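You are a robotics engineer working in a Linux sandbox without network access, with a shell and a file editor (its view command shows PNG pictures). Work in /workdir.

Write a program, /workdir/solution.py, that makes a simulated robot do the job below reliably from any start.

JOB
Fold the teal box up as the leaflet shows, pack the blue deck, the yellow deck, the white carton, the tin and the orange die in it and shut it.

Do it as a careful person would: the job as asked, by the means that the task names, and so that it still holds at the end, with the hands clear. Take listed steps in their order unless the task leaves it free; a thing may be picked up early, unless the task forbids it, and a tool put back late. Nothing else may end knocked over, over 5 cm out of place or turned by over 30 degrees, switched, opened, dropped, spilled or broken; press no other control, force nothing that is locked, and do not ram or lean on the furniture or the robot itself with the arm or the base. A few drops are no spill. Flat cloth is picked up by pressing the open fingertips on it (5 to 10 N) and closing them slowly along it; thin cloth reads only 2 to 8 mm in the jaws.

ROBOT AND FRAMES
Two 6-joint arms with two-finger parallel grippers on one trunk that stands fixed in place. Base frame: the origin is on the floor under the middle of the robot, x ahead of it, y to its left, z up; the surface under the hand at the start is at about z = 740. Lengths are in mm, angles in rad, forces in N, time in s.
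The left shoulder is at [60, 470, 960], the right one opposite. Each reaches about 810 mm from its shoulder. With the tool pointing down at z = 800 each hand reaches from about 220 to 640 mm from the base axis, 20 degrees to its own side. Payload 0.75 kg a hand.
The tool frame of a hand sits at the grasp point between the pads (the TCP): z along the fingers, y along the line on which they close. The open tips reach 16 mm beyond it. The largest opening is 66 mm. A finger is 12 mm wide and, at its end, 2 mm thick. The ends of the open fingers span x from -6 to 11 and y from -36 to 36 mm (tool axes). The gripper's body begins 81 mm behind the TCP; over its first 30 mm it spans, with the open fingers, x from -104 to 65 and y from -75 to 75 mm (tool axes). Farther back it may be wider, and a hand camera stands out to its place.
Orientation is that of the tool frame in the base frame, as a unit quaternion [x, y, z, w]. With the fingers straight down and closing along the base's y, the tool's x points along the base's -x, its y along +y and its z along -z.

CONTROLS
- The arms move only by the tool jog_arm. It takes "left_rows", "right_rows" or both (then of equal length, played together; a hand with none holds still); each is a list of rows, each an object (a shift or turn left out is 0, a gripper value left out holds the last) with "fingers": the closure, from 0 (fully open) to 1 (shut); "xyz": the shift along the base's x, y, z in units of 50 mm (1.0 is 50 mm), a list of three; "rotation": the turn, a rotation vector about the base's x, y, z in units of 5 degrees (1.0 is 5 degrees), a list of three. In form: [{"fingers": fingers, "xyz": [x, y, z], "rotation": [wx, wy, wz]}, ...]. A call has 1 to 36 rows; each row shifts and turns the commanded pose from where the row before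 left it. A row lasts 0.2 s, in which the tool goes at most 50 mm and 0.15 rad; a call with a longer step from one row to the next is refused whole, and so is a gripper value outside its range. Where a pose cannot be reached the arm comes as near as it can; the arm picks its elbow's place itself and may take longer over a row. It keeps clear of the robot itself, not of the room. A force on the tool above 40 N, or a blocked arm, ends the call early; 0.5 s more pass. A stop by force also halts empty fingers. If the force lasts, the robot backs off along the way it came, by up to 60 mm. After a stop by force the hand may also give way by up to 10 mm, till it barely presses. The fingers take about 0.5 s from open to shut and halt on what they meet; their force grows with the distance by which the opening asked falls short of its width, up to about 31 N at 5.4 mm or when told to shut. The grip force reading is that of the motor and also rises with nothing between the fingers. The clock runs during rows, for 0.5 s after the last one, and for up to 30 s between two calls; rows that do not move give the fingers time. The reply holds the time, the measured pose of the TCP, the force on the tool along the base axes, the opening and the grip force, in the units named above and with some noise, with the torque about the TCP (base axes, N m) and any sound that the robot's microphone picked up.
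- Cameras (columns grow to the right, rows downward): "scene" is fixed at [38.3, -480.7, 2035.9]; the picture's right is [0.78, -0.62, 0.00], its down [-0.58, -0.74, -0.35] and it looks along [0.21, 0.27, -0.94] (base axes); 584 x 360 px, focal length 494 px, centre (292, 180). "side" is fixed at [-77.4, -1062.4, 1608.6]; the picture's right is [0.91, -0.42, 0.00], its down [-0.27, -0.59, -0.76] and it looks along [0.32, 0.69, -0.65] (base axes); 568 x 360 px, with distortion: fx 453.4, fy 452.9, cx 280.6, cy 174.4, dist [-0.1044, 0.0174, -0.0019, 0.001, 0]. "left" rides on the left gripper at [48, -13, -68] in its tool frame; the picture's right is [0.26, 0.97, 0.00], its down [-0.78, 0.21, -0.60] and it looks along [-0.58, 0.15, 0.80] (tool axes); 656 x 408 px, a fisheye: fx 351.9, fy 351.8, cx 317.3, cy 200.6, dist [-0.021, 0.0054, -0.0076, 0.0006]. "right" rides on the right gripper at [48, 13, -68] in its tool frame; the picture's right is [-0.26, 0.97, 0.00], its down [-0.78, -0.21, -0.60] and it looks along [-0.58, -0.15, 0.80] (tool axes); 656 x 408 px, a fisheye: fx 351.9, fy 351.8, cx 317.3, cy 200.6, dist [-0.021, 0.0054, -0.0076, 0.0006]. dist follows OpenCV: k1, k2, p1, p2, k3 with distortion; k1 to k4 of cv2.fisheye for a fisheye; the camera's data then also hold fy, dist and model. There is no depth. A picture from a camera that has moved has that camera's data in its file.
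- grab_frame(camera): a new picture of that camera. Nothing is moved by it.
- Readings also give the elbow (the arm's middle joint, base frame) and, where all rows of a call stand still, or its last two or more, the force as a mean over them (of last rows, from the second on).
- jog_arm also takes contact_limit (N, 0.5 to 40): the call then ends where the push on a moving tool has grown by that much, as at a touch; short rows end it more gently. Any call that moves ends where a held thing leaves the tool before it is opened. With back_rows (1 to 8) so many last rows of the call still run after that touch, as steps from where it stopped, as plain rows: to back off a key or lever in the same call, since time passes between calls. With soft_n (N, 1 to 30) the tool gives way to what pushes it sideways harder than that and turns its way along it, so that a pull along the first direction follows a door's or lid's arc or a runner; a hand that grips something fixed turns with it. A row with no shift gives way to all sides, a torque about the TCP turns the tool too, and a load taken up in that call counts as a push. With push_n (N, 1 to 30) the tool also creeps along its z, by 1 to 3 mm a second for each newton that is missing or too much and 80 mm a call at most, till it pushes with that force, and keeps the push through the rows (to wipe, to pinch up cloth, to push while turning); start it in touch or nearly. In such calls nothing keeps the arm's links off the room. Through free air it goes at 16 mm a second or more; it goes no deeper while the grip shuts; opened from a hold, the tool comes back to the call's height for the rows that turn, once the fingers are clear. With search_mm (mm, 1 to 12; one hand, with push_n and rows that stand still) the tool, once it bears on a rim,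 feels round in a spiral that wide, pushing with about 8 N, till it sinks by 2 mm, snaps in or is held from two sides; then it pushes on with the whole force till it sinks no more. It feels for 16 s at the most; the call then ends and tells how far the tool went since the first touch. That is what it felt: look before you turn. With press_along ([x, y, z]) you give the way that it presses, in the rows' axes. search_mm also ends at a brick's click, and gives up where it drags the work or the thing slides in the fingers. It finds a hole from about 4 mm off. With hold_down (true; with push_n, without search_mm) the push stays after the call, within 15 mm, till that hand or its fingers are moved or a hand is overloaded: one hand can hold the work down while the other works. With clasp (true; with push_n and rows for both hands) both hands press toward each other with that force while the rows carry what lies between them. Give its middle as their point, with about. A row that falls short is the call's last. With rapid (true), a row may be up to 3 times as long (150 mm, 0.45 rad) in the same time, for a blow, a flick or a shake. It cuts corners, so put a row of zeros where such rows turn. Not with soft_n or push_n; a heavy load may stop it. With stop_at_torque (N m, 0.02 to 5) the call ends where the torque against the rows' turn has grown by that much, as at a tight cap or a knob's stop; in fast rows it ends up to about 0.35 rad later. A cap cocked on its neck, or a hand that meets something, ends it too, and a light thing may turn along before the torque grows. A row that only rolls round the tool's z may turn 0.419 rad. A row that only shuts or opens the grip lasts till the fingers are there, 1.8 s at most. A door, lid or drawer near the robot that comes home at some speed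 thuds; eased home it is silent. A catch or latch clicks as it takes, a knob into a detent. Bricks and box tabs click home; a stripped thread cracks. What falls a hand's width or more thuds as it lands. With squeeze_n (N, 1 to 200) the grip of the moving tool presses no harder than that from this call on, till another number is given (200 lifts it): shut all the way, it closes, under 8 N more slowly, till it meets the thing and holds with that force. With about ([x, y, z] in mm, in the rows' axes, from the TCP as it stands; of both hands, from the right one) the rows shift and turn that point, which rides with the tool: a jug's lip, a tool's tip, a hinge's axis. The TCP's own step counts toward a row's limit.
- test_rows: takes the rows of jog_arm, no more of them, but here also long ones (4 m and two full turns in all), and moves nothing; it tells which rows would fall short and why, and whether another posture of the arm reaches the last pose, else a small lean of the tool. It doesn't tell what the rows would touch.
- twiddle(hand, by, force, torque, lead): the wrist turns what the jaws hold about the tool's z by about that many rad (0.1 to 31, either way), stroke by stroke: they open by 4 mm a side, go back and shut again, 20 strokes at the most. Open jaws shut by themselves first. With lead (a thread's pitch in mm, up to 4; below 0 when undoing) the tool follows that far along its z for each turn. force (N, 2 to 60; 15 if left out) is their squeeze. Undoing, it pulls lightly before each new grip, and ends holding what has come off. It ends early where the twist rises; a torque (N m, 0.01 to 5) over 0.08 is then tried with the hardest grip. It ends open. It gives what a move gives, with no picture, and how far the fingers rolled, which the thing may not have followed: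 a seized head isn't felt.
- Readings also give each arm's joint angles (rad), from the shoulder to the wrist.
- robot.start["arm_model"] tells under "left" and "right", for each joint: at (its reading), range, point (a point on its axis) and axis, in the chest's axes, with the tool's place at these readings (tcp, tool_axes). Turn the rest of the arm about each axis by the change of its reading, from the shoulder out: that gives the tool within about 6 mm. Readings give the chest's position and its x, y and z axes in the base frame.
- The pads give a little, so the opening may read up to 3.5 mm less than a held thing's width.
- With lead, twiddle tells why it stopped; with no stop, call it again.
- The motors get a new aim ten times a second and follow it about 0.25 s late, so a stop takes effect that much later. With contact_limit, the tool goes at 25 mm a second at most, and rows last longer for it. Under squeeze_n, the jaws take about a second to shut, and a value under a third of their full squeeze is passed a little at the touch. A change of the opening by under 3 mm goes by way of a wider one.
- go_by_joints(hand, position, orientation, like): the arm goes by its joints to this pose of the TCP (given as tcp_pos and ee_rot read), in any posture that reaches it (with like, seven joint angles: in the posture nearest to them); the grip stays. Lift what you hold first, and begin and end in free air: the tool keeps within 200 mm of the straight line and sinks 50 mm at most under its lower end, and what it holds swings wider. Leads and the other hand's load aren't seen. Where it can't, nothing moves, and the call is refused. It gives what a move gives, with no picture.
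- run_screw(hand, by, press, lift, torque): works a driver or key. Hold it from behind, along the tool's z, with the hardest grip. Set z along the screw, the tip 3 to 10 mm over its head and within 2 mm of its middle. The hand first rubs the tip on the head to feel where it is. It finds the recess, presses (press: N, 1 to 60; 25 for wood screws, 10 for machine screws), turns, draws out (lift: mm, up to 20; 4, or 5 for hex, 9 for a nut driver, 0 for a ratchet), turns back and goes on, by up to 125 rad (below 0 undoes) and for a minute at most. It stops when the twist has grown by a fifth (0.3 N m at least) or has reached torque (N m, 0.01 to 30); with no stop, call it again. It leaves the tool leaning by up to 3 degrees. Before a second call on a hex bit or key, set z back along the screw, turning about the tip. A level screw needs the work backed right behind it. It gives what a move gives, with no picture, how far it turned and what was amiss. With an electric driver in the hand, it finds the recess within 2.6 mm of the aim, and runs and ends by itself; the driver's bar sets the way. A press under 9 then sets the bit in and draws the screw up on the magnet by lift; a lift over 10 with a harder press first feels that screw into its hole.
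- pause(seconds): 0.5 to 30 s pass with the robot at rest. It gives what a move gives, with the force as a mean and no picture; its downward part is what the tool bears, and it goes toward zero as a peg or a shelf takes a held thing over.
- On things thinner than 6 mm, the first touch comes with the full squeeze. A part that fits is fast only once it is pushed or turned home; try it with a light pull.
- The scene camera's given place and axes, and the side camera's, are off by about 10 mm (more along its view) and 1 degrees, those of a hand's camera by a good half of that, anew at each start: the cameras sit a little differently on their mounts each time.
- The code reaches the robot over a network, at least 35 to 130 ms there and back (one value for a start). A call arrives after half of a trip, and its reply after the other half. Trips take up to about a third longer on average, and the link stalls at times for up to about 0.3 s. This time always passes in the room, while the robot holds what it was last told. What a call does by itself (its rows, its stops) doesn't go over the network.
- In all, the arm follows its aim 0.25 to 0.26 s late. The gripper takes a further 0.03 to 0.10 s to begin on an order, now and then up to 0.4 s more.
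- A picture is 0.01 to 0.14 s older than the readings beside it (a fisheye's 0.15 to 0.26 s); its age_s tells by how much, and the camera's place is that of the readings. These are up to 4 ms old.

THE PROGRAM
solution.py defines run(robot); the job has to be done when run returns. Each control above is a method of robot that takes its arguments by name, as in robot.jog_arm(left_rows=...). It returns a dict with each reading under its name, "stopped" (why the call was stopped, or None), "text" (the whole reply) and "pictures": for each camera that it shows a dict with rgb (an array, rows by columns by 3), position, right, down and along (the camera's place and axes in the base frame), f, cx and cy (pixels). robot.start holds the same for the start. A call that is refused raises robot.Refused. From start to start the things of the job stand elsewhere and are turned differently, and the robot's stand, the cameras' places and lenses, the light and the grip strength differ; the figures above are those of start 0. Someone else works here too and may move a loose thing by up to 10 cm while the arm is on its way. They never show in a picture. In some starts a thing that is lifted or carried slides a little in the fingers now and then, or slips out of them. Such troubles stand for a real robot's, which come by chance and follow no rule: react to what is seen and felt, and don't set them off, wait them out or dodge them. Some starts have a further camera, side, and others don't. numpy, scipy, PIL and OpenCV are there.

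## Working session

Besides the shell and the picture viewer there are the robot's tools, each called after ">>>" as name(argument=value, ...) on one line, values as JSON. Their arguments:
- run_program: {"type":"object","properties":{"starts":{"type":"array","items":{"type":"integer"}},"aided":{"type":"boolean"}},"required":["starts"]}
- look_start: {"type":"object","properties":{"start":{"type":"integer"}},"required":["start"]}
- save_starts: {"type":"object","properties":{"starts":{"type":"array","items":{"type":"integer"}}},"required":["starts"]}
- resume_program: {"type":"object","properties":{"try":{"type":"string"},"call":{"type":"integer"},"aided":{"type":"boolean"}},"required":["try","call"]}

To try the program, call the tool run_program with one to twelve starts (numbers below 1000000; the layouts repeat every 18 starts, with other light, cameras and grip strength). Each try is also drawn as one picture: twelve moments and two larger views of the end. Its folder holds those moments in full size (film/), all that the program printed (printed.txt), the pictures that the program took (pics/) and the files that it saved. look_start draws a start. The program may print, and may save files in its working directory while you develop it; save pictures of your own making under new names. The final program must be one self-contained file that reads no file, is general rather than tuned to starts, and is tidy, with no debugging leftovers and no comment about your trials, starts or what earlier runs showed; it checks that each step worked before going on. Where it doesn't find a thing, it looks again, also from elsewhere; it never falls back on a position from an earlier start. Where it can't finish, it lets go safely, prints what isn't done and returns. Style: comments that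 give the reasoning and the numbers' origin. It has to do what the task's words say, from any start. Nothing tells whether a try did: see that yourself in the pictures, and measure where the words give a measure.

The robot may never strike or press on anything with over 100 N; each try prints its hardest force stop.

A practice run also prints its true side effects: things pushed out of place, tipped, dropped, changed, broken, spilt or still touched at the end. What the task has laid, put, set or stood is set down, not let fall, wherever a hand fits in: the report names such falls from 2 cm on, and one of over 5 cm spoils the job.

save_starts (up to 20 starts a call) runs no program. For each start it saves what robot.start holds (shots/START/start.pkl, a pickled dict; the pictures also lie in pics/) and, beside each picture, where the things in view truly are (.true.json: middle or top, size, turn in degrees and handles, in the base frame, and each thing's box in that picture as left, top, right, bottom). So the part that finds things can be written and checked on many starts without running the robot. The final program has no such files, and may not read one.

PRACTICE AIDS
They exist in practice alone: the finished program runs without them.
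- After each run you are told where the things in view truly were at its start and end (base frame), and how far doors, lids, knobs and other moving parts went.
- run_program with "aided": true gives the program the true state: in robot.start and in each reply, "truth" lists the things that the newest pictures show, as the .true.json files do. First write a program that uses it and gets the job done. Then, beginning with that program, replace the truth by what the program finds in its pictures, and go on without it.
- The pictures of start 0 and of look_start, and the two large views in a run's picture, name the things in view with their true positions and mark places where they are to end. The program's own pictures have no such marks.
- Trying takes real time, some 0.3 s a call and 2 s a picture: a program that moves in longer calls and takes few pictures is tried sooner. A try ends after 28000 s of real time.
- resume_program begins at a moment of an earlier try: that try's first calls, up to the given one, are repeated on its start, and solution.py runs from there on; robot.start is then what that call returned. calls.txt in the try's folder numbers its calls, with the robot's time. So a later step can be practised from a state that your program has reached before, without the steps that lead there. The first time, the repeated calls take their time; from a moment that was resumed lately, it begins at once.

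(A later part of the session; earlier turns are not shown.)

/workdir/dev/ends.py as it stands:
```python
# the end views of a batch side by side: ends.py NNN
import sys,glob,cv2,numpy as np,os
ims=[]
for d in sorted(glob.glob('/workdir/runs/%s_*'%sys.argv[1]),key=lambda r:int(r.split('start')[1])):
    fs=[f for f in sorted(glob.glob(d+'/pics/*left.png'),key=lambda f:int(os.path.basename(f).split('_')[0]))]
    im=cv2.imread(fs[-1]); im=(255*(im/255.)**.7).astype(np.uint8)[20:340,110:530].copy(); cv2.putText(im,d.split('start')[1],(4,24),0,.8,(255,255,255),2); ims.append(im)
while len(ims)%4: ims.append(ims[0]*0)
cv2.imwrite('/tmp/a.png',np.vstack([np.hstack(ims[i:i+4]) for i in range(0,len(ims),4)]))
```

>>> run_program(starts=[2017,2019,2041,2060,2081,2101,2112,2141,2147,2176,2193,2198])

```text
start 2017: the program ran to its end; ended at 1209 s after 403 calls; force stops 0; side effects: none; picture: runs/077_start2017/film.png
truly, at the start (base frame, mm): teal box middle [392.0, -216.0, 741.0], turned 156.0 degrees; blue deck middle [422.0, 70.0, 758.0], turned -176.0 degrees; teal box inside top [391.0, -218.0, 743.0], turned 156.0 degrees; yellow deck middle [326.0, 68.0, 758.0], turned 177.0 degrees; white carton middle [324.0, 168.0, 762.0], turned -174.0 degrees; tin middle [420.0, 170.0, 761.0], turned -179.0 degrees; orange die middle [370.0, 259.0, 761.0], turned -165.0 degrees; teal box right side middle [284.0, -168.0, 741.0], turned to 0.0 degrees (shut 90.0, open 0.0); red parts board middle [372.0, 164.0, 744.0], turned -179.0 degrees; teal box right front ear middle [327.0, -72.0, 741.0], turned to -0.0 degrees (shut 90.0, open 0.0); teal box front wall middle [434.0, -122.0, 741.0], turned to -0.0 degrees (shut 90.0, open 0.0); teal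 box right back ear middle [242.0, -262.0, 741.0], turned to 0.0 degrees (shut 90.0, open 0.0); teal box wall top middle [444.0, -100.0, 741.0], turned to -0.0 degrees (shut 90.0, open 0.0); teal box back wall middle [349.0, -311.0, 741.0], turned to -0.0 degrees (shut 90.0, open 0.0); teal box inner wall middle [454.0, -77.0, 741.0], turned to 0.0 degrees (shut 90.0, open 0.0); teal box left side middle [499.0, -265.0, 741.0], turned to 0.0 degrees (shut 90.0, open 0.0)
truly, at the end (base frame, mm): teal box middle [350.0, -80.0, 741.0], turned -179.0 degrees; blue deck middle [386.0, -115.0, 752.0], turned -179.0 degrees; teal box inside top [350.0, -82.0, 743.0], turned -179.0 degrees; yellow deck middle [316.0, -118.0, 752.0], turned -178.0 degrees; white carton middle [403.0, -48.0, 756.0], turned 179.0 degrees; orange die middle [353.0, -52.0, 755.0], turned -180.0 degrees
truly, parts that move: teal box right side turns from 90 (shut) to 0 (open) degrees: 0 at the start, 0 to 139.3 on the way, 89.3 at the end; teal box right front ear turns from 90 (shut) to 0 (open) degrees: -0 at the start, -6.8 to 137.9 on the way, 89.5 at the end; teal box front wall turns from 90 (shut) to 0 (open) degrees: -0 at the start, -0 to 91.5 on the way, 89.4 at the end; teal box right back ear turns from 90 (shut) to 0 (open) degrees: 0 at the start, -7 to 156.1 on the way, 91.4 at the end; teal box wall top turns from 90 (shut) to 0 (open) degrees: -0 at the start, -0 to 97.3 on the way, 80.9 at the end; teal box back wall turns from 90 (shut) to 0 (open) degrees: -0 at the start, -1.1 to 90.8 on the way, 88.6 at the end; teal box inner wall turns from 90 (shut) to 0 (open) degrees: 0 at the start, 0 to 109.2 on the way, 98.1 at the end; teal box left side turns from 90 (shut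) to 0 (open) degrees: 0 at the start, 0 to 140.6 on the way, 89.3 at the end
The box is folded, packed and shut.

start 2019: the program ran to its end; ended at 1225 s after 384 calls; force stops 0; side effects: none; picture: runs/077_start2019/film.png
truly, at the start (base frame, mm): teal box middle [432.0, -218.0, 741.0], turned 163.0 degrees; blue deck middle [347.0, 253.0, 758.0], turned 4.0 degrees; teal box inside top [431.0, -219.0, 743.0], turned 163.0 degrees; yellow deck middle [443.0, 254.0, 758.0], turned -3.0 degrees; white carton middle [444.0, 154.0, 762.0], turned 6.0 degrees; tin middle [348.0, 153.0, 761.0], turned 1.0 degrees; orange die middle [397.0, 63.0, 761.0], turned 15.0 degrees; red parts board middle [396.0, 158.0, 744.0], turned 1.0 degrees; teal box right front ear middle [350.0, -82.0, 741.0], turned to -0.0 degrees (shut 90.0, open 0.0); teal box right side middle [319.0, -183.0, 741.0], turned to 0.0 degrees (shut 90.0, open 0.0); red t-shirt middle [690.0, 324.0, 776.0]; teal box front wall middle [463.0, -119.0, 741.0], turned to -0.0 degrees (shut 90.0, open 0.0); teal box wall top middle [470.0, -95.0, 741.0], turned to -0.0 degrees (shut 90.0, open 0.0); teal box inner wall middle [477.0, -72.0, 741.0], turned to 0.0 degrees (shut 90.0, open 0.0); teal box right back ear middle [289.0, -281.0, 741.0], turned to 0.0 degrees (shut 90.0, open 0.0); white wash tub middle [698.0, 328.0, 762.0], turned 90.0 degrees
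truly, at the end (base frame, mm): teal box middle [356.0, -98.0, 741.0], turned -178.0 degrees; blue deck middle [394.0, -137.0, 752.0], turned 4.0 degrees; teal box inside top [356.0, -100.0, 743.0], turned -178.0 degrees; yellow deck middle [328.0, -140.0, 752.0], turned 1.0 degrees; white carton middle [410.0, -66.0, 756.0], turned 2.0 degrees; tin middle [310.0, -65.0, 755.0], turned -32.0 degrees; orange die middle [360.0, -71.0, 755.0], turned 2.0 degrees
truly, parts that move: teal box right front ear turns from 90 (shut) to 0 (open) degrees: -0 at the start, -8.5 to 137.3 on the way, 89.5 at the end; teal box right side turns from 90 (shut) to 0 (open) degrees: 0 at the start, 0 to 139.5 on the way, 89.4 at the end; teal box front wall turns from 90 (shut) to 0 (open) degrees: -0 at the start, -0 to 91.5 on the way, 89.3 at the end; teal box wall top turns from 90 (shut) to 0 (open) degrees: -0 at the start, -0 to 96.8 on the way, 92 at the end; teal box inner wall turns from 90 (shut) to 0 (open) degrees: 0 at the start, 0 to 108.8 on the way, 87.1 at the end; teal box right back ear turns from 90 (shut) to 0 (open) degrees: 0 at the start, -8.4 to 153.3 on the way, 89.3 at the end; teal box lid flap turns from 90 (shut) to 0 (open) degrees: 0 at the start, -7.7 to 104.3 on the way, 85 at the end; teal box lid turns from 90 (shut) to 0 (open) degrees: 0 at the start, -0.4 to 94.6 on the way, 94.6 at the end
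The box is folded, packed and shut.

start 2041: the program ran to its end; ended at 1171 s after 394 calls; force stops 2, the hardest at 40 N; side effects: none; picture: runs/077_start2041/film.png
truly, at the start (base frame, mm): teal box middle [459.0, -159.0, 741.0], turned -173.0 degrees; blue deck middle [506.0, 202.0, 758.0], turned -86.0 degrees; teal box inside top [459.0, -161.0, 743.0], turned -173.0 degrees; yellow deck middle [507.0, 106.0, 758.0], turned -93.0 degrees; white carton middle [407.0, 104.0, 762.0], turned -84.0 degrees; tin middle [406.0, 200.0, 761.0], turned -89.0 degrees; orange die middle [316.0, 151.0, 761.0], turned -75.0 degrees; teal box right front ear middle [330.0, -68.0, 741.0], turned to -0.0 degrees (shut 90.0, open 0.0); teal box right side middle [342.0, -173.0, 741.0], turned to 0.0 degrees (shut 90.0, open 0.0); teal box front wall middle [447.0, -56.0, 741.0], turned to -0.0 degrees (shut 90.0, open 0.0); teal box wall top middle [444.0, -32.0, 741.0], turned to -0.0 degrees (shut 90.0, open 0.0); teal box inner wall middle [441.0, -8.0, 741.0], turned to 0.0 degrees (shut 90.0, open 0.0); teal box right back ear middle [354.0, -275.0, 741.0], turned to 0.0 degrees (shut 90.0, open 0.0); teal box back wall middle [471.0, -262.0, 741.0], turned to -0.0 degrees (shut 90.0, open 0.0); teal box left front ear middle [564.0, -41.0, 741.0], turned to -0.0 degrees (shut 90.0, open 0.0); teal box left side middle [577.0, -145.0, 741.0], turned to 0.0 degrees (shut 90.0, open 0.0)
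truly, at the end (base frame, mm): teal box middle [355.0, -55.0, 741.0], turned -180.0 degrees; blue deck middle [394.0, -92.0, 752.0], turned -179.0 degrees; teal box inside top [355.0, -57.0, 743.0], turned -180.0 degrees; yellow deck middle [325.0, -92.0, 752.0], turned 180.0 degrees; white carton middle [408.0, -20.0, 756.0], turned -179.0 degrees; tin middle [310.0, -28.0, 755.0], turned -118.0 degrees; orange die middle [359.0, -30.0, 755.0], turned -88.0 degrees; yellow t-shirt middle [656.0, -634.0, 776.0]; blue wash tub middle [648.0, -638.0, 762.0], turned 90.0 degrees
truly, parts that move: teal box right front ear turns from 90 (shut) to 0 (open) degrees: -0 at the start, -11.4 to 138.6 on the way, 89.5 at the end; teal box right side turns from 90 (shut) to 0 (open) degrees: 0 at the start, 0 to 140 on the way, 89.2 at the end; teal box front wall turns from 90 (shut) to 0 (open) degrees: -0 at the start, -0 to 91.5 on the way, 89.4 at the end; teal box wall top turns from 90 (shut) to 0 (open) degrees: -0 at the start, -0 to 97.6 on the way, 81.7 at the end; teal box inner wall turns from 90 (shut) to 0 (open) degrees: 0 at the start, 0 to 108.4 on the way, 97.3 at the end; teal box right back ear turns from 90 (shut) to 0 (open) degrees: 0 at the start, -11.3 to 154.2 on the way, 89.4 at the end; teal box back wall turns from 90 (shut) to 0 (open) degrees: -0 at the start, -1.3 to 90.8 on the way, 87.3 at the end; teal box left front ear turns from 90 (shut) to 0 (open) degrees: -0 at the start, -8.8 to 127 on the way, 90.2 at the end
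The box is folded, packed and shut.

start 2060: the program ran to its end; ended at 1299 s after 429 calls; force stops 1, the hardest at 40 N; side effects: none; picture: runs/077_start2060/film.png
truly, at the start (base frame, mm): teal box middle [404.0, -155.0, 741.0], turned -165.0 degrees; blue deck middle [535.0, 201.0, 758.0], turned -88.0 degrees; teal box inside top [404.0, -157.0, 743.0], turned -165.0 degrees; yellow deck middle [534.0, 105.0, 758.0], turned -95.0 degrees; white carton middle [434.0, 106.0, 762.0], turned -86.0 degrees; tin middle [435.0, 202.0, 761.0], turned -91.0 degrees; orange die middle [344.0, 155.0, 761.0], turned -77.0 degrees; teal box front wall middle [377.0, -55.0, 741.0], turned to -0.0 degrees (shut 90.0, open 0.0); teal box right front ear middle [263.0, -84.0, 741.0], turned to -0.0 degrees (shut 90.0, open 0.0); teal box wall top middle [371.0, -31.0, 741.0], turned to -0.0 degrees (shut 90.0, open 0.0); teal box right side middle [290.0, -186.0, 741.0], turned to 0.0 degrees (shut 90.0, open 0.0); teal box inner wall middle [364.0, -8.0, 741.0], turned to 0.0 degrees (shut 90.0, open 0.0); red parts board middle [439.0, 154.0, 744.0], turned -91.0 degrees; teal box left front ear middle [491.0, -23.0, 741.0], turned to -0.0 degrees (shut 90.0, open 0.0); teal box back wall middle [430.0, -255.0, 741.0], turned to -0.0 degrees (shut 90.0, open 0.0); teal box right back ear middle [316.0, -285.0, 741.0], turned to 0.0 degrees (shut 90.0, open 0.0)
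truly, at the end (base frame, mm): teal box middle [344.0, -58.0, 741.0], turned 180.0 degrees; blue deck middle [385.0, -99.0, 752.0], turned -178.0 degrees; teal box inside top [344.0, -60.0, 743.0], turned 180.0 degrees; yellow deck middle [315.0, -95.0, 752.0], turned 178.0 degrees; white carton middle [394.0, -29.0, 756.0], turned -180.0 degrees; tin middle [298.0, -28.0, 755.0], turned -119.0 degrees; orange die middle [347.0, -33.0, 755.0], turned -90.0 degrees
truly, parts that move: teal box front wall turns from 90 (shut) to 0 (open) degrees: -0 at the start, -0 to 91.4 on the way, 89.4 at the end; teal box right front ear turns from 90 (shut) to 0 (open) degrees: -0 at the start, -6.7 to 137.9 on the way, 89.5 at the end; teal box wall top turns from 90 (shut) to 0 (open) degrees: -0 at the start, -0 to 97 on the way, 81.9 at the end; teal box right side turns from 90 (shut) to 0 (open) degrees: 0 at the start, 0 to 139.2 on the way, 89.4 at the end; teal box inner wall turns from 90 (shut) to 0 (open) degrees: 0 at the start, 0 to 108.4 on the way, 97.1 at the end; teal box left front ear turns from 90 (shut) to 0 (open) degrees: -0 at the start, -9.6 to 122.1 on the way, 90.9 at the end; teal box back wall turns from 90 (shut) to 0 (open) degrees: -0 at the start, -1 to 90.7 on the way, 90.3 at the end; teal box right back ear turns from 90 (shut) to 0 (open) degrees: 0 at the start, -6.8 to 155.3 on the way, 90 at the end
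The box is folded, packed and shut.

start 2081: the program ran to its end; ended at 3373 s after 1023 calls; force stops 13, the hardest at 43 N; side effects: goods board was pushed out of place; picture: runs/077_start2081/film.png
truly, at the start (base frame, mm): teal box middle [341.0, -189.0, 741.0], turned -150.0 degrees; blue deck middle [486.0, 197.0, 758.0], turned -88.0 degrees; teal box inside top [342.0, -191.0, 743.0], turned -150.0 degrees; yellow deck middle [484.0, 101.0, 758.0], turned -95.0 degrees; white carton middle [384.0, 103.0, 762.0], turned -86.0 degrees; tin middle [386.0, 199.0, 761.0], turned -91.0 degrees; orange die middle [295.0, 152.0, 761.0], turned -77.0 degrees; teal box front wall middle [289.0, -100.0, 741.0], turned to -0.0 degrees (shut 90.0, open 0.0); teal box wall top middle [276.0, -78.0, 741.0], turned to -0.0 degrees (shut 90.0, open 0.0); teal box inner wall middle [264.0, -57.0, 741.0], turned to 0.0 degrees (shut 90.0, open 0.0); teal box left front ear middle [390.0, -39.0, 741.0], turned to -0.0 degrees (shut 90.0, open 0.0); teal box left side middle [443.0, -130.0, 741.0], turned to 0.0 degrees (shut 90.0, open 0.0); teal box right front ear middle [186.0, -158.0, 741.0], turned to -0.0 degrees (shut 90.0, open 0.0); teal box right side middle [239.0, -249.0, 741.0], turned to 0.0 degrees (shut 90.0, open 0.0); teal box back wall middle [393.0, -278.0, 741.0], turned to -0.0 degrees (shut 90.0, open 0.0); red parts board middle [390.0, 151.0, 744.0], turned -91.0 degrees
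truly, at the end (base frame, mm): teal box middle [373.0, 42.0, 741.0], turned 173.0 degrees; blue deck middle [409.0, 17.0, 752.0], turned 174.0 degrees; teal box inside top [373.0, 40.0, 743.0], turned 173.0 degrees; yellow deck middle [342.0, 29.0, 752.0], turned 144.0 degrees; white carton middle [431.0, 80.0, 756.0], turned 174.0 degrees; tin middle [333.0, 96.0, 755.0], turned -113.0 degrees; orange die middle [377.0, 80.0, 755.0], turned -103.0 degrees; yellow t-shirt middle [656.0, -634.0, 776.0]; blue wash tub middle [648.0, -638.0, 762.0], turned 90.0 degrees
truly, parts that move: teal box front wall turns from 90 (shut) to 0 (open) degrees: -0 at the start, -0 to 91.4 on the way, 89.3 at the end; teal box wall top turns from 90 (shut) to 0 (open) degrees: -0 at the start, -0.1 to 97.9 on the way, 83.7 at the end; teal box inner wall turns from 90 (shut) to 0 (open) degrees: 0 at the start, 0 to 109.7 on the way, 95.3 at the end; teal box left front ear turns from 90 (shut) to 0 (open) degrees: -0 at the start, -10.2 to 126.3 on the way, 91 at the end; teal box left side turns from 90 (shut) to 0 (open) degrees: 0 at the start, 0 to 141 on the way, 88.7 at the end; teal box right front ear turns from 90 (shut) to 0 (open) degrees: -0 at the start, -8.1 to 136.3 on the way, 89.5 at the end; teal box right side turns from 90 (shut) to 0 (open) degrees: 0 at the start, 0 to 139.3 on the way, 88.7 at the end; teal box back wall turns from 90 (shut) to 0 (open) degrees: -0 at the start, -1.3 to 90.6 on the way, 52.9 at the end
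Stopped, as the lid would not stay shut. Not done: shut the lid; leave the board in its place and the hands clear.

start 2101: the program ran to its end; ended at 1212 s after 406 calls; force stops 0; side effects: none; picture: runs/077_start2101/film.png
truly, at the start (base frame, mm): teal box middle [342.0, -179.0, 741.0], turned -155.0 degrees; blue deck middle [495.0, 199.0, 758.0], turned -87.0 degrees; teal box inside top [342.0, -181.0, 743.0], turned -155.0 degrees; yellow deck middle [495.0, 103.0, 758.0], turned -94.0 degrees; white carton middle [395.0, 103.0, 762.0], turned -85.0 degrees; tin middle [395.0, 199.0, 761.0], turned -90.0 degrees; orange die middle [305.0, 151.0, 761.0], turned -76.0 degrees; teal box front wall middle [297.0, -86.0, 741.0], turned to -0.0 degrees (shut 90.0, open 0.0); teal box wall top middle [287.0, -64.0, 741.0], turned to -0.0 degrees (shut 90.0, open 0.0); teal box inner wall middle [276.0, -42.0, 741.0], turned to 0.0 degrees (shut 90.0, open 0.0); teal box left front ear middle [403.0, -34.0, 741.0], turned to -0.0 degrees (shut 90.0, open 0.0); teal box left side middle [448.0, -129.0, 741.0], turned to 0.0 degrees (shut 90.0, open 0.0); teal box right front ear middle [190.0, -135.0, 741.0], turned to -0.0 degrees (shut 90.0, open 0.0); teal box right side middle [235.0, -230.0, 741.0], turned to 0.0 degrees (shut 90.0, open 0.0); red parts board middle [400.0, 151.0, 744.0], turned -90.0 degrees; teal box back wall middle [386.0, -273.0, 741.0], turned to -0.0 degrees (shut 90.0, open 0.0)
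truly, at the end (base frame, mm): teal box middle [344.0, -60.0, 741.0], turned 179.0 degrees; blue deck middle [381.0, -100.0, 752.0], turned 179.0 degrees; teal box inside top [344.0, -62.0, 743.0], turned 179.0 degrees; yellow deck middle [314.0, -94.0, 752.0], turned 180.0 degrees; white carton middle [394.0, -28.0, 756.0], turned 179.0 degrees; tin middle [296.0, -33.0, 755.0], turned -119.0 degrees; orange die middle [346.0, -35.0, 755.0], turned -90.0 degrees; yellow t-shirt middle [656.0, -634.0, 776.0]; blue wash tub middle [648.0, -638.0, 762.0], turned 90.0 degrees; red t-shirt middle [640.0, 374.0, 776.0]
truly, parts that move: teal box front wall turns from 90 (shut) to 0 (open) degrees: -0 at the start, -0 to 91.5 on the way, 89.4 at the end; teal box wall top turns from 90 (shut) to 0 (open) degrees: -0 at the start, -0 to 97.4 on the way, 80.9 at the end; teal box inner wall turns from 90 (shut) to 0 (open) degrees: 0 at the start, 0 to 108.6 on the way, 98 at the end; teal box left front ear turns from 90 (shut) to 0 (open) degrees: -0 at the start, -8.2 to 132.4 on the way, 90.3 at the end; teal box left side turns from 90 (shut) to 0 (open) degrees: 0 at the start, 0 to 140 on the way, 88.9 at the end; teal box right front ear turns from 90 (shut) to 0 (open) degrees: -0 at the start, -7.9 to 137.8 on the way, 89.5 at the end; teal box right side turns from 90 (shut) to 0 (open) degrees: 0 at the start, 0 to 138.6 on the way, 89.1 at the end; teal box back wall turns from 90 (shut) to 0 (open) degrees: -0 at the start, -1.4 to 90.7 on the way, 87.8 at the end
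The box is folded, packed and shut.

start 2112: the program ran to its end; ended at 1171 s after 385 calls; force stops 0; side effects: none; picture: runs/077_start2112/film.png
truly, at the start (base frame, mm): teal box middle [324.0, -101.0, 741.0], turned -179.0 degrees; blue deck middle [464.0, 252.0, 758.0], turned -83.0 degrees; teal box inside top [324.0, -103.0, 743.0], turned -179.0 degrees; yellow deck middle [470.0, 157.0, 758.0], turned -90.0 degrees; white carton middle [370.0, 150.0, 762.0], turned -81.0 degrees; tin middle [364.0, 246.0, 761.0], turned -86.0 degrees; orange die middle [277.0, 192.0, 761.0], turned -72.0 degrees; teal box front wall middle [322.0, 2.0, 741.0], turned to -0.0 degrees (shut 90.0, open 0.0); teal box wall top middle [322.0, 27.0, 741.0], turned to -0.0 degrees (shut 90.0, open 0.0); teal box inner wall middle [322.0, 51.0, 741.0], turned to 0.0 degrees (shut 90.0, open 0.0); teal box left front ear middle [440.0, 6.0, 741.0], turned to -0.0 degrees (shut 90.0, open 0.0); teal box left side middle [442.0, -99.0, 741.0], turned to 0.0 degrees (shut 90.0, open 0.0); teal box right front ear middle [204.0, 2.0, 741.0], turned to -0.0 degrees (shut 90.0, open 0.0); teal box right side middle [206.0, -103.0, 741.0], turned to 0.0 degrees (shut 90.0, open 0.0); teal box back wall middle [325.0, -204.0, 741.0], turned to -0.0 degrees (shut 90.0, open 0.0); teal box left back ear middle [443.0, -202.0, 741.0], turned to 0.0 degrees (shut 90.0, open 0.0)
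truly, at the end (base frame, mm): teal box middle [345.0, -59.0, 741.0], turned 179.0 degrees; blue deck middle [383.0, -99.0, 752.0], turned 179.0 degrees; teal box inside top [345.0, -61.0, 743.0], turned 179.0 degrees; yellow deck middle [313.0, -96.0, 752.0], turned 180.0 degrees; white carton middle [395.0, -26.0, 756.0], turned 178.0 degrees; tin middle [300.0, -34.0, 755.0], turned -116.0 degrees; orange die middle [348.0, -34.0, 755.0], turned -91.0 degrees; yellow t-shirt middle [605.0, -590.0, 776.0]; blue wash tub middle [598.0, -594.0, 762.0], turned 92.0 degrees; red t-shirt middle [590.0, 424.0, 776.0]; white wash tub middle [598.0, 428.0, 762.0], turned 90.0 degrees
truly, parts that move: teal box front wall turns from 90 (shut) to 0 (open) degrees: -0 at the start, -0 to 91.6 on the way, 89.4 at the end; teal box wall top turns from 90 (shut) to 0 (open) degrees: -0 at the start, -0.1 to 95.2 on the way, 81.1 at the end; teal box inner wall turns from 90 (shut) to 0 (open) degrees: 0 at the start, 0 to 108.8 on the way, 97.9 at the end; teal box left front ear turns from 90 (shut) to 0 (open) degrees: -0 at the start, -9.8 to 135.8 on the way, 90.8 at the end; teal box left side turns from 90 (shut) to 0 (open) degrees: 0 at the start, 0 to 140.8 on the way, 89.2 at the end; teal box right front ear turns from 90 (shut) to 0 (open) degrees: -0 at the start, -9 to 138.2 on the way, 89.5 at the end; teal box right side turns from 90 (shut) to 0 (open) degrees: 0 at the start, 0 to 139.1 on the way, 89.2 at the end; teal box back wall turns from 90 (shut) to 0 (open) degrees: -0 at the start, -1.3 to 90.7 on the way, 88 at the end
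The box is folded, packed and shut.

start 2141: the program ran to its end; ended at 1323 s after 431 calls; force stops 2, the hardest at 40 N; side effects: none; picture: runs/077_start2141/film.png
truly, at the start (base frame, mm): teal box middle [326.0, -163.0, 741.0], turned 176.0 degrees; blue deck middle [493.0, 206.0, 758.0], turned -87.0 degrees; teal box inside top [326.0, -165.0, 743.0], turned 176.0 degrees; yellow deck middle [493.0, 110.0, 758.0], turned -94.0 degrees; white carton middle [393.0, 110.0, 762.0], turned -85.0 degrees; tin middle [393.0, 206.0, 761.0], turned -90.0 degrees; orange die middle [303.0, 158.0, 761.0], turned -76.0 degrees; teal box front wall middle [333.0, -60.0, 741.0], turned to -0.0 degrees (shut 90.0, open 0.0); teal box wall top middle [335.0, -36.0, 741.0], turned to -0.0 degrees (shut 90.0, open 0.0); teal box inner wall middle [337.0, -11.0, 741.0], turned to 0.0 degrees (shut 90.0, open 0.0); teal box left front ear middle [451.0, -67.0, 741.0], turned to -0.0 degrees (shut 90.0, open 0.0); teal box left side middle [444.0, -172.0, 741.0], turned to 0.0 degrees (shut 90.0, open 0.0); teal box right front ear middle [216.0, -50.0, 741.0], turned to -0.0 degrees (shut 90.0, open 0.0); teal box right side middle [208.0, -155.0, 741.0], turned to 0.0 degrees (shut 90.0, open 0.0); teal box back wall middle [318.0, -266.0, 741.0], turned to -0.0 degrees (shut 90.0, open 0.0); red parts board middle [398.0, 158.0, 744.0], turned -90.0 degrees
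truly, at the end (base frame, mm): teal box middle [345.0, -58.0, 741.0], turned 179.0 degrees; blue deck middle [384.0, -98.0, 752.0], turned 179.0 degrees; teal box inside top [345.0, -59.0, 743.0], turned 179.0 degrees; yellow deck middle [314.0, -93.0, 752.0], turned 178.0 degrees; white carton middle [395.0, -29.0, 756.0], turned 179.0 degrees; tin middle [301.0, -28.0, 755.0], turned -121.0 degrees; orange die middle [350.0, -34.0, 755.0], turned -90.0 degrees; yellow t-shirt middle [656.0, -634.0, 776.0]; blue wash tub middle [648.0, -638.0, 762.0], turned 90.0 degrees
truly, parts that move: teal box front wall turns from 90 (shut) to 0 (open) degrees: -0 at the start, -0 to 91.5 on the way, 89.4 at the end; teal box wall top turns from 90 (shut) to 0 (open) degrees: -0 at the start, -0.1 to 96.5 on the way, 79.8 at the end; teal box inner wall turns from 90 (shut) to 0 (open) degrees: 0 at the start, 0 to 110.1 on the way, 99.1 at the end; teal box left front ear turns from 90 (shut) to 0 (open) degrees: -0 at the start, -8.8 to 129.8 on the way, 90.6 at the end; teal box left side turns from 90 (shut) to 0 (open) degrees: 0 at the start, 0 to 140.4 on the way, 88.9 at the end; teal box right front ear turns from 90 (shut) to 0 (open) degrees: -0 at the start, -10.5 to 136.8 on the way, 89.5 at the end; teal box right side turns from 90 (shut) to 0 (open) degrees: 0 at the start, 0 to 139.6 on the way, 89.1 at the end; teal box back wall turns from 90 (shut) to 0 (open) degrees: -0 at the start, -1.3 to 90.7 on the way, 90.2 at the end
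The box is folded, packed and shut.

start 2147: the program ran to its end; ended at 1518 s after 495 calls; force stops 5, the hardest at 42 N; side effects: none; picture: runs/077_start2147/film.png
truly, at the start (base frame, mm): teal box middle [368.0, -314.0, 741.0], turned -178.0 degrees; blue deck middle [468.0, -48.0, 758.0], turned -175.0 degrees; teal box inside top [368.0, -316.0, 743.0], turned -178.0 degrees; yellow deck middle [372.0, -52.0, 758.0], turned 178.0 degrees; white carton middle [368.0, 48.0, 762.0], turned -173.0 degrees; tin middle [464.0, 52.0, 761.0], turned -178.0 degrees; orange die middle [412.0, 140.0, 761.0], turned -164.0 degrees; teal box left side middle [486.0, -309.0, 741.0], turned to 0.0 degrees (shut 90.0, open 0.0); teal box front wall middle [364.0, -211.0, 741.0], turned to -0.0 degrees (shut 90.0, open 0.0); teal box left front ear middle [481.0, -204.0, 741.0], turned to -0.0 degrees (shut 90.0, open 0.0); teal box wall top middle [363.0, -186.0, 741.0], turned to -0.0 degrees (shut 90.0, open 0.0); teal box back wall middle [372.0, -417.0, 741.0], turned to -0.0 degrees (shut 90.0, open 0.0); red parts board middle [416.0, 45.0, 744.0], turned -178.0 degrees; teal box inner wall middle [362.0, -162.0, 741.0], turned to 0.0 degrees (shut 90.0, open 0.0); teal box left back ear middle [490.0, -412.0, 741.0], turned to 0.0 degrees (shut 90.0, open 0.0); teal box right side middle [250.0, -319.0, 741.0], turned to 0.0 degrees (shut 90.0, open 0.0)
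truly, at the end (base frame, mm): teal box middle [355.0, -198.0, 741.0], turned 180.0 degrees; blue deck middle [395.0, -238.0, 752.0], turned 180.0 degrees; teal box inside top [355.0, -199.0, 743.0], turned 180.0 degrees; yellow deck middle [323.0, -230.0, 752.0], turned -179.0 degrees; white carton middle [409.0, -165.0, 756.0], turned 179.0 degrees; orange die middle [360.0, -171.0, 755.0], turned 179.0 degrees; teal box back wall middle [355.0, -280.0, 763.0], turned to 87.3 degrees (shut 90.0, open 0.0); teal box right back ear middle [283.0, -276.0, 763.0], turned to 89.4 degrees (shut 90.0, open 0.0); teal box left back ear middle [428.0, -276.0, 763.0], turned to 89.8 degrees (shut 90.0, open 0.0); teal box lid middle [355.0, -205.0, 785.0], turned to 92.5 degrees (shut 90.0, open 0.0); teal box right lid wing middle [263.0, -202.0, 768.0], turned to 89.2 degrees (shut 90.0, open 0.0)
truly, parts that move: teal box left side turns from 90 (shut) to 0 (open) degrees: 0 at the start, 0 to 140.2 on the way, 89 at the end; teal box front wall turns from 90 (shut) to 0 (open) degrees: -0 at the start, -0.2 to 91.5 on the way, 89.4 at the end; teal box left front ear turns from 90 (shut) to 0 (open) degrees: -0 at the start, -8.5 to 126.8 on the way, 89.5 at the end; teal box wall top turns from 90 (shut) to 0 (open) degrees: -0 at the start, -0.1 to 96.7 on the way, 81.3 at the end; teal box back wall turns from 90 (shut) to 0 (open) degrees: -0 at the start, -1.2 to 90.7 on the way, 87.3 at the end; teal box inner wall turns from 90 (shut) to 0 (open) degrees: 0 at the start, 0 to 109 on the way, 97.7 at the end; teal box left back ear turns from 90 (shut) to 0 (open) degrees: 0 at the start, -8.8 to 152.5 on the way, 89.8 at the end; teal box right side turns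 from 90 (shut) to 0 (open) degrees: 0 at the start, 0 to 140.4 on the way, 89.4 at the end
The box is folded, packed and shut.

start 2176: the program ran to its end; ended at 1266 s after 407 calls; force stops 0; side effects: none; picture: runs/077_start2176/film.png
truly, at the start (base frame, mm): teal box middle [492.0, -250.0, 741.0], turned -160.0 degrees; blue deck middle [593.0, 156.0, 758.0], turned -87.0 degrees; teal box inside top [493.0, -251.0, 743.0], turned -160.0 degrees; yellow deck middle [593.0, 60.0, 758.0], turned -94.0 degrees; white carton middle [493.0, 60.0, 762.0], turned -85.0 degrees; tin middle [493.0, 156.0, 761.0], turned -90.0 degrees; orange die middle [403.0, 108.0, 761.0], turned -76.0 degrees; red parts board middle [498.0, 108.0, 744.0], turned -90.0 degrees; teal box right front ear middle [345.0, -191.0, 741.0], turned to -0.0 degrees (shut 90.0, open 0.0); teal box inner wall middle [440.0, -106.0, 741.0], turned to 0.0 degrees (shut 90.0, open 0.0); teal box wall top middle [449.0, -129.0, 741.0], turned to -0.0 degrees (shut 90.0, open 0.0); teal box front wall middle [457.0, -152.0, 741.0], turned to -0.0 degrees (shut 90.0, open 0.0); teal box right side middle [381.0, -290.0, 741.0], turned to 0.0 degrees (shut 90.0, open 0.0); teal box left front ear middle [567.0, -110.0, 741.0], turned to -0.0 degrees (shut 90.0, open 0.0); teal box right back ear middle [416.0, -386.0, 741.0], turned to 0.0 degrees (shut 90.0, open 0.0); teal box left side middle [603.0, -209.0, 741.0], turned to 0.0 degrees (shut 90.0, open 0.0)
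truly, at the end (base frame, mm): teal box middle [352.0, -92.0, 741.0], turned 178.0 degrees; blue deck middle [390.0, -133.0, 752.0], turned 179.0 degrees; teal box inside top [352.0, -94.0, 743.0], turned 178.0 degrees; yellow deck middle [320.0, -131.0, 752.0], turned 178.0 degrees; white carton middle [405.0, -68.0, 756.0], turned 176.0 degrees; tin middle [308.0, -60.0, 755.0], turned -120.0 degrees; orange die middle [358.0, -65.0, 755.0], turned -93.0 degrees
truly, parts that move: teal box right front ear turns from 90 (shut) to 0 (open) degrees: -0 at the start, -7.1 to 133 on the way, 89.5 at the end; teal box inner wall turns from 90 (shut) to 0 (open) degrees: 0 at the start, 0 to 108.6 on the way, 97.7 at the end; teal box wall top turns from 90 (shut) to 0 (open) degrees: -0 at the start, -0.1 to 97.2 on the way, 81.3 at the end; teal box front wall turns from 90 (shut) to 0 (open) degrees: -0 at the start, -0 to 91.4 on the way, 89.4 at the end; teal box right side turns from 90 (shut) to 0 (open) degrees: 0 at the start, 0 to 138.7 on the way, 89 at the end; teal box left front ear turns from 90 (shut) to 0 (open) degrees: -0 at the start, -8 to 129.9 on the way, 90.9 at the end; teal box right back ear turns from 90 (shut) to 0 (open) degrees: 0 at the start, -7.1 to 153.4 on the way, 89.9 at the end; teal box left side turns from 90 (shut) to 0 (open) degrees: 0 at the start, 0 to 140 on the way, 89 at the end
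The box is folded, packed and shut.

start 2193: the program ran to its end; ended at 1143 s after 377 calls; force stops 0; side effects: none; picture: runs/077_start2193/film.png
truly, at the start (base frame, mm): teal box middle [357.0, -189.0, 741.0], turned 145.0 degrees; blue deck middle [301.0, 286.0, 758.0], turned 4.0 degrees; teal box inside top [356.0, -190.0, 743.0], turned 145.0 degrees; yellow deck middle [397.0, 288.0, 758.0], turned -3.0 degrees; white carton middle [399.0, 188.0, 762.0], turned 6.0 degrees; tin middle [303.0, 186.0, 761.0], turned 1.0 degrees; orange die middle [353.0, 97.0, 761.0], turned 15.0 degrees; teal box right front ear middle [319.0, -35.0, 741.0], turned to 0.0 degrees (shut 90.0, open 0.0); teal box front wall middle [415.0, -103.0, 741.0], turned to -0.0 degrees (shut 90.0, open 0.0); teal box wall top middle [429.0, -83.0, 741.0], turned to -0.0 degrees (shut 90.0, open 0.0); teal box right side middle [259.0, -122.0, 741.0], turned to 0.0 degrees (shut 90.0, open 0.0); teal box inner wall middle [443.0, -63.0, 741.0], turned to 0.0 degrees (shut 90.0, open 0.0); red parts board middle [351.0, 192.0, 744.0], turned 1.0 degrees; teal box right back ear middle [201.0, -206.0, 741.0], turned to 0.0 degrees (shut 90.0, open 0.0); teal box left front ear middle [513.0, -169.0, 741.0], turned to -0.0 degrees (shut 90.0, open 0.0); teal box back wall middle [298.0, -274.0, 741.0], turned to -0.0 degrees (shut 90.0, open 0.0)
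truly, at the end (base frame, mm): teal box middle [348.0, -66.0, 741.0], turned 179.0 degrees; blue deck middle [385.0, -107.0, 752.0], turned -1.0 degrees; teal box inside top [348.0, -67.0, 743.0], turned 179.0 degrees; yellow deck middle [315.0, -101.0, 752.0], turned 0.0 degrees; white carton middle [401.0, -34.0, 756.0], turned -1.0 degrees; tin middle [304.0, -38.0, 755.0], turned -28.0 degrees; orange die middle [353.0, -44.0, 755.0], turned -2.0 degrees; yellow t-shirt middle [656.0, -634.0, 776.0]; blue wash tub middle [648.0, -638.0, 762.0], turned 90.0 degrees
truly, parts that move: teal box right front ear turns from 90 (shut) to 0 (open) degrees: 0 at the start, -7 to 137.3 on the way, 89.5 at the end; teal box front wall turns from 90 (shut) to 0 (open) degrees: -0 at the start, -0 to 91.5 on the way, 89.4 at the end; teal box wall top turns from 90 (shut) to 0 (open) degrees: -0 at the start, -0 to 96.6 on the way, 80.5 at the end; teal box right side turns from 90 (shut) to 0 (open) degrees: 0 at the start, 0 to 139.4 on the way, 89.5 at the end; teal box inner wall turns from 90 (shut) to 0 (open) degrees: 0 at the start, 0 to 109.8 on the way, 98.4 at the end; teal box right back ear turns from 90 (shut) to 0 (open) degrees: 0 at the start, -7.2 to 154.4 on the way, 89.3 at the end; teal box left front ear turns from 90 (shut) to 0 (open) degrees: -0 at the start, -9.1 to 136.6 on the way, 90.4 at the end; teal box back wall turns from 90 (shut) to 0 (open) degrees: -0 at the start, -1.2 to 90.7 on the way, 87.1 at the end
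The box is folded, packed and shut.

start 2198: the program ran to its end; ended at 1177 s after 394 calls; force stops 1, the hardest at 40 N; side effects: none; picture: runs/077_start2198/film.png
truly, at the start (base frame, mm): teal box middle [419.0, -180.0, 741.0], turned 177.0 degrees; blue deck middle [483.0, 151.0, 758.0], turned -87.0 degrees; teal box inside top [419.0, -182.0, 743.0], turned 177.0 degrees; yellow deck middle [483.0, 55.0, 758.0], turned -94.0 degrees; white carton middle [383.0, 56.0, 762.0], turned -85.0 degrees; tin middle [383.0, 152.0, 761.0], turned -90.0 degrees; orange die middle [293.0, 104.0, 761.0], turned -76.0 degrees; red parts board middle [388.0, 104.0, 744.0], turned -90.0 degrees; teal box right side middle [301.0, -174.0, 741.0], turned to 0.0 degrees (shut 90.0, open 0.0); teal box right front ear middle [306.0, -69.0, 741.0], turned to -0.0 degrees (shut 90.0, open 0.0); teal box right back ear middle [295.0, -276.0, 741.0], turned to 0.0 degrees (shut 90.0, open 0.0); teal box front wall middle [424.0, -77.0, 741.0], turned to -0.0 degrees (shut 90.0, open 0.0); teal box back wall middle [413.0, -283.0, 741.0], turned to -0.0 degrees (shut 90.0, open 0.0); teal box wall top middle [425.0, -52.0, 741.0], turned to -0.0 degrees (shut 90.0, open 0.0); teal box inner wall middle [427.0, -28.0, 741.0], turned to 0.0 degrees (shut 90.0, open 0.0); teal box right lid wing middle [300.0, -378.0, 741.0], turned to 0.0 degrees (shut 90.0, open 0.0)
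truly, at the end (base frame, mm): teal box middle [355.0, -100.0, 741.0], turned 180.0 degrees; blue deck middle [396.0, -138.0, 752.0], turned -179.0 degrees; teal box inside top [355.0, -102.0, 743.0], turned 180.0 degrees; yellow deck middle [323.0, -140.0, 752.0], turned 180.0 degrees; white carton middle [410.0, -72.0, 756.0], turned -2.0 degrees; tin middle [311.0, -72.0, 755.0], turned -120.0 degrees; orange die middle [361.0, -74.0, 755.0], turned -90.0 degrees; yellow t-shirt middle [656.0, -684.0, 776.0]; blue wash tub middle [648.0, -688.0, 762.0], turned 90.0 degrees
truly, parts that move: teal box right side turns from 90 (shut) to 0 (open) degrees: 0 at the start, 0 to 139.8 on the way, 89.4 at the end; teal box right front ear turns from 90 (shut) to 0 (open) degrees: -0 at the start, -7.7 to 138.2 on the way, 89.5 at the end; teal box right back ear turns from 90 (shut) to 0 (open) degrees: 0 at the start, -8 to 154.1 on the way, 89.8 at the end; teal box front wall turns from 90 (shut) to 0 (open) degrees: -0 at the start, -0 to 91.5 on the way, 89.4 at the end; teal box back wall turns from 90 (shut) to 0 (open) degrees: -0 at the start, -1.2 to 90.7 on the way, 89 at the end; teal box wall top turns from 90 (shut) to 0 (open) degrees: -0 at the start, -0 to 97.3 on the way, 82.2 at the end; teal box inner wall turns from 90 (shut) to 0 (open) degrees: 0 at the start, 0 to 110.1 on the way, 96.7 at the end; teal box right lid wing turns from 90 (shut) to 0 (open) degrees: 0 at the start, 0 to 153.3 on the way, 87.5 at the end
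The box is folded, packed and shut.
```

```bash
cd /workdir; python3 dev/ends.py 077; ls runs/077_start2081/pics | tr '\n' ' ' | sed 's/.png//g' | cut -c1-2500; echo; head -5 runs/077_start2081/calls.txt | cut -c1-250; grep -n "stop" runs/077_start2081/calls.txt | cut -c1-160 | head -30
```

```text
000_left.json 000_left 000_right.json 000_right 000_scene.json 000_scene 000_side.json 000_side 004_scene.json 004_scene 007_left.json 007_left 010_left.json 010_left 012_left.json 012_left 015_left.json 015_left 019_right.json 019_right 022_right.json 022_right 024_right.json 024_right 027_right.json 027_right 030_right.json 030_right 032_scene.json 032_scene 033_scene.json 033_scene 036_right.json 036_right 050_right.json 050_right 065_right.json 065_right 088_right.json 088_right 091_right.json 091_right 098_right.json 098_right 1005_left.json 1005_left 1008_left.json 1008_left 1011_left.json 1011_left 1013_left.json 1013_left 1014_scene.json 1014_scene 1016_left.json 1016_left 1017_scene.json 1017_scene 1019_left.json 1019_left 101_right.json 101_right 1020_scene.json 1020_scene 1022_left.json 1022_left 1023_scene.json 1023_scene 1025_left.json 1025_left 1028_left.json 1028_left 1041_left.json 1041_left 1052_left.json 1052_left 1054_left.json 1054_left 1069_left.json 1069_left 1071_left.json 1071_left 1086_left.json 1086_left 1089_left.json 1089_left 121_right.json 121_right 134_right.json 134_right 146_right.json 146_right 148_right.json 148_right 167_right.json 167_right 180_right.json 180_right 189_right.json 189_right 200_right.json 200_right 207_right.json 207_right 217_right.json 217_right 227_right.json 227_right 237_right.json 237_right 245_left.json 245_left 257_left.json 257_left 260_left.json 260_left 274_left.json 274_left 284_right.json 284_right 294_right.json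 294_right 302_right.json 302_right 311_right.json 311_right 323_right.json 323_right 328_right.json 328_right 340_right.json 340_right 350_right.json 350_right 355_right.json 355_right 366_right.json 366_right 376_right.json 376_right 385_right.json 385_right 391_left.json 391_left 393_left.json 393_left 399_left.json 399_left 402_left.json 402_left 405_left.json 405_left 411_left.json 411_left 414_left.json 414_left 416_left.json 416_left 421_left.json 421_left 424_left.json 424_left 427_right.json 427_right 431_left.json 431_left 437_left.json 437_left 440_left.json 440_left 442_left.json 442_left 448_left.json 448_left 451_left.json 451_left 453_left.json 453_left 466_left.json 466_left 481_left.json 481_left 485_left.json 485_left 491_left.json 491_left 496_left.json 496_left 511_left.json 511_left 513_left.json 513_left 528_left.json 528_left 530_left.json 530_left 545_left.json 545_left 549_left.json 549_left 552_left.json 552_left 562_left.json 562_left 576_left.json 576_left

1 5.0 s jog_arm
2 9.1 s jog_arm
3 9.3 s grab_frame
4 15.1 s jog_arm
5 15.2 s grab_frame
```

View /tmp/a.png

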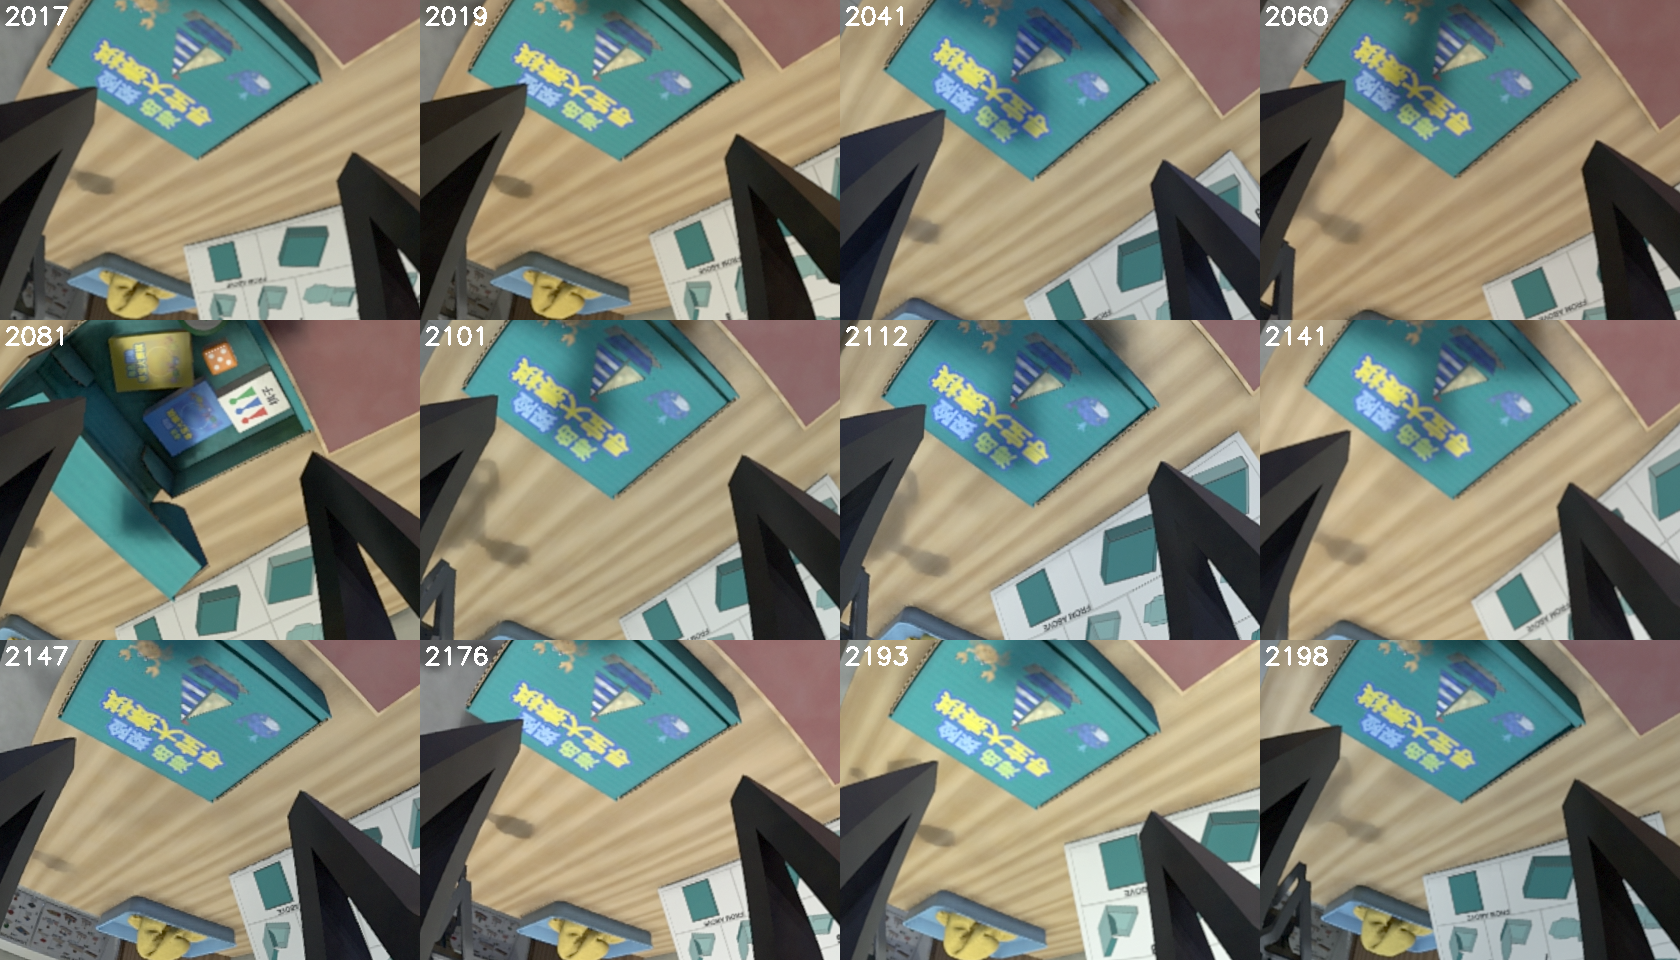

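```bash
cd /workdir; ls; ls runs | tail -15; wc -l src/*.py solution.py
```

```text
__pycache__
build.sh
dev
exp
final.sh
pics
runs
shots
solution.py
src
start0
076_start1188
076_start1215
076_start1236
077_start2017
077_start2019
077_start2041
077_start2060
077_start2081
077_start2101
077_start2112
077_start2141
077_start2147
077_start2176
077_start2193
077_start2198
   133 src/a_base.py
   233 src/b_arm.py
   144 src/c_rig.py
   100 src/d_box.py
   396 src/e_see.py
   232 src/f_watch.py
   271 src/g_fold.py
   903 src/h_job.py
  2382 solution.py
  4794 total
```

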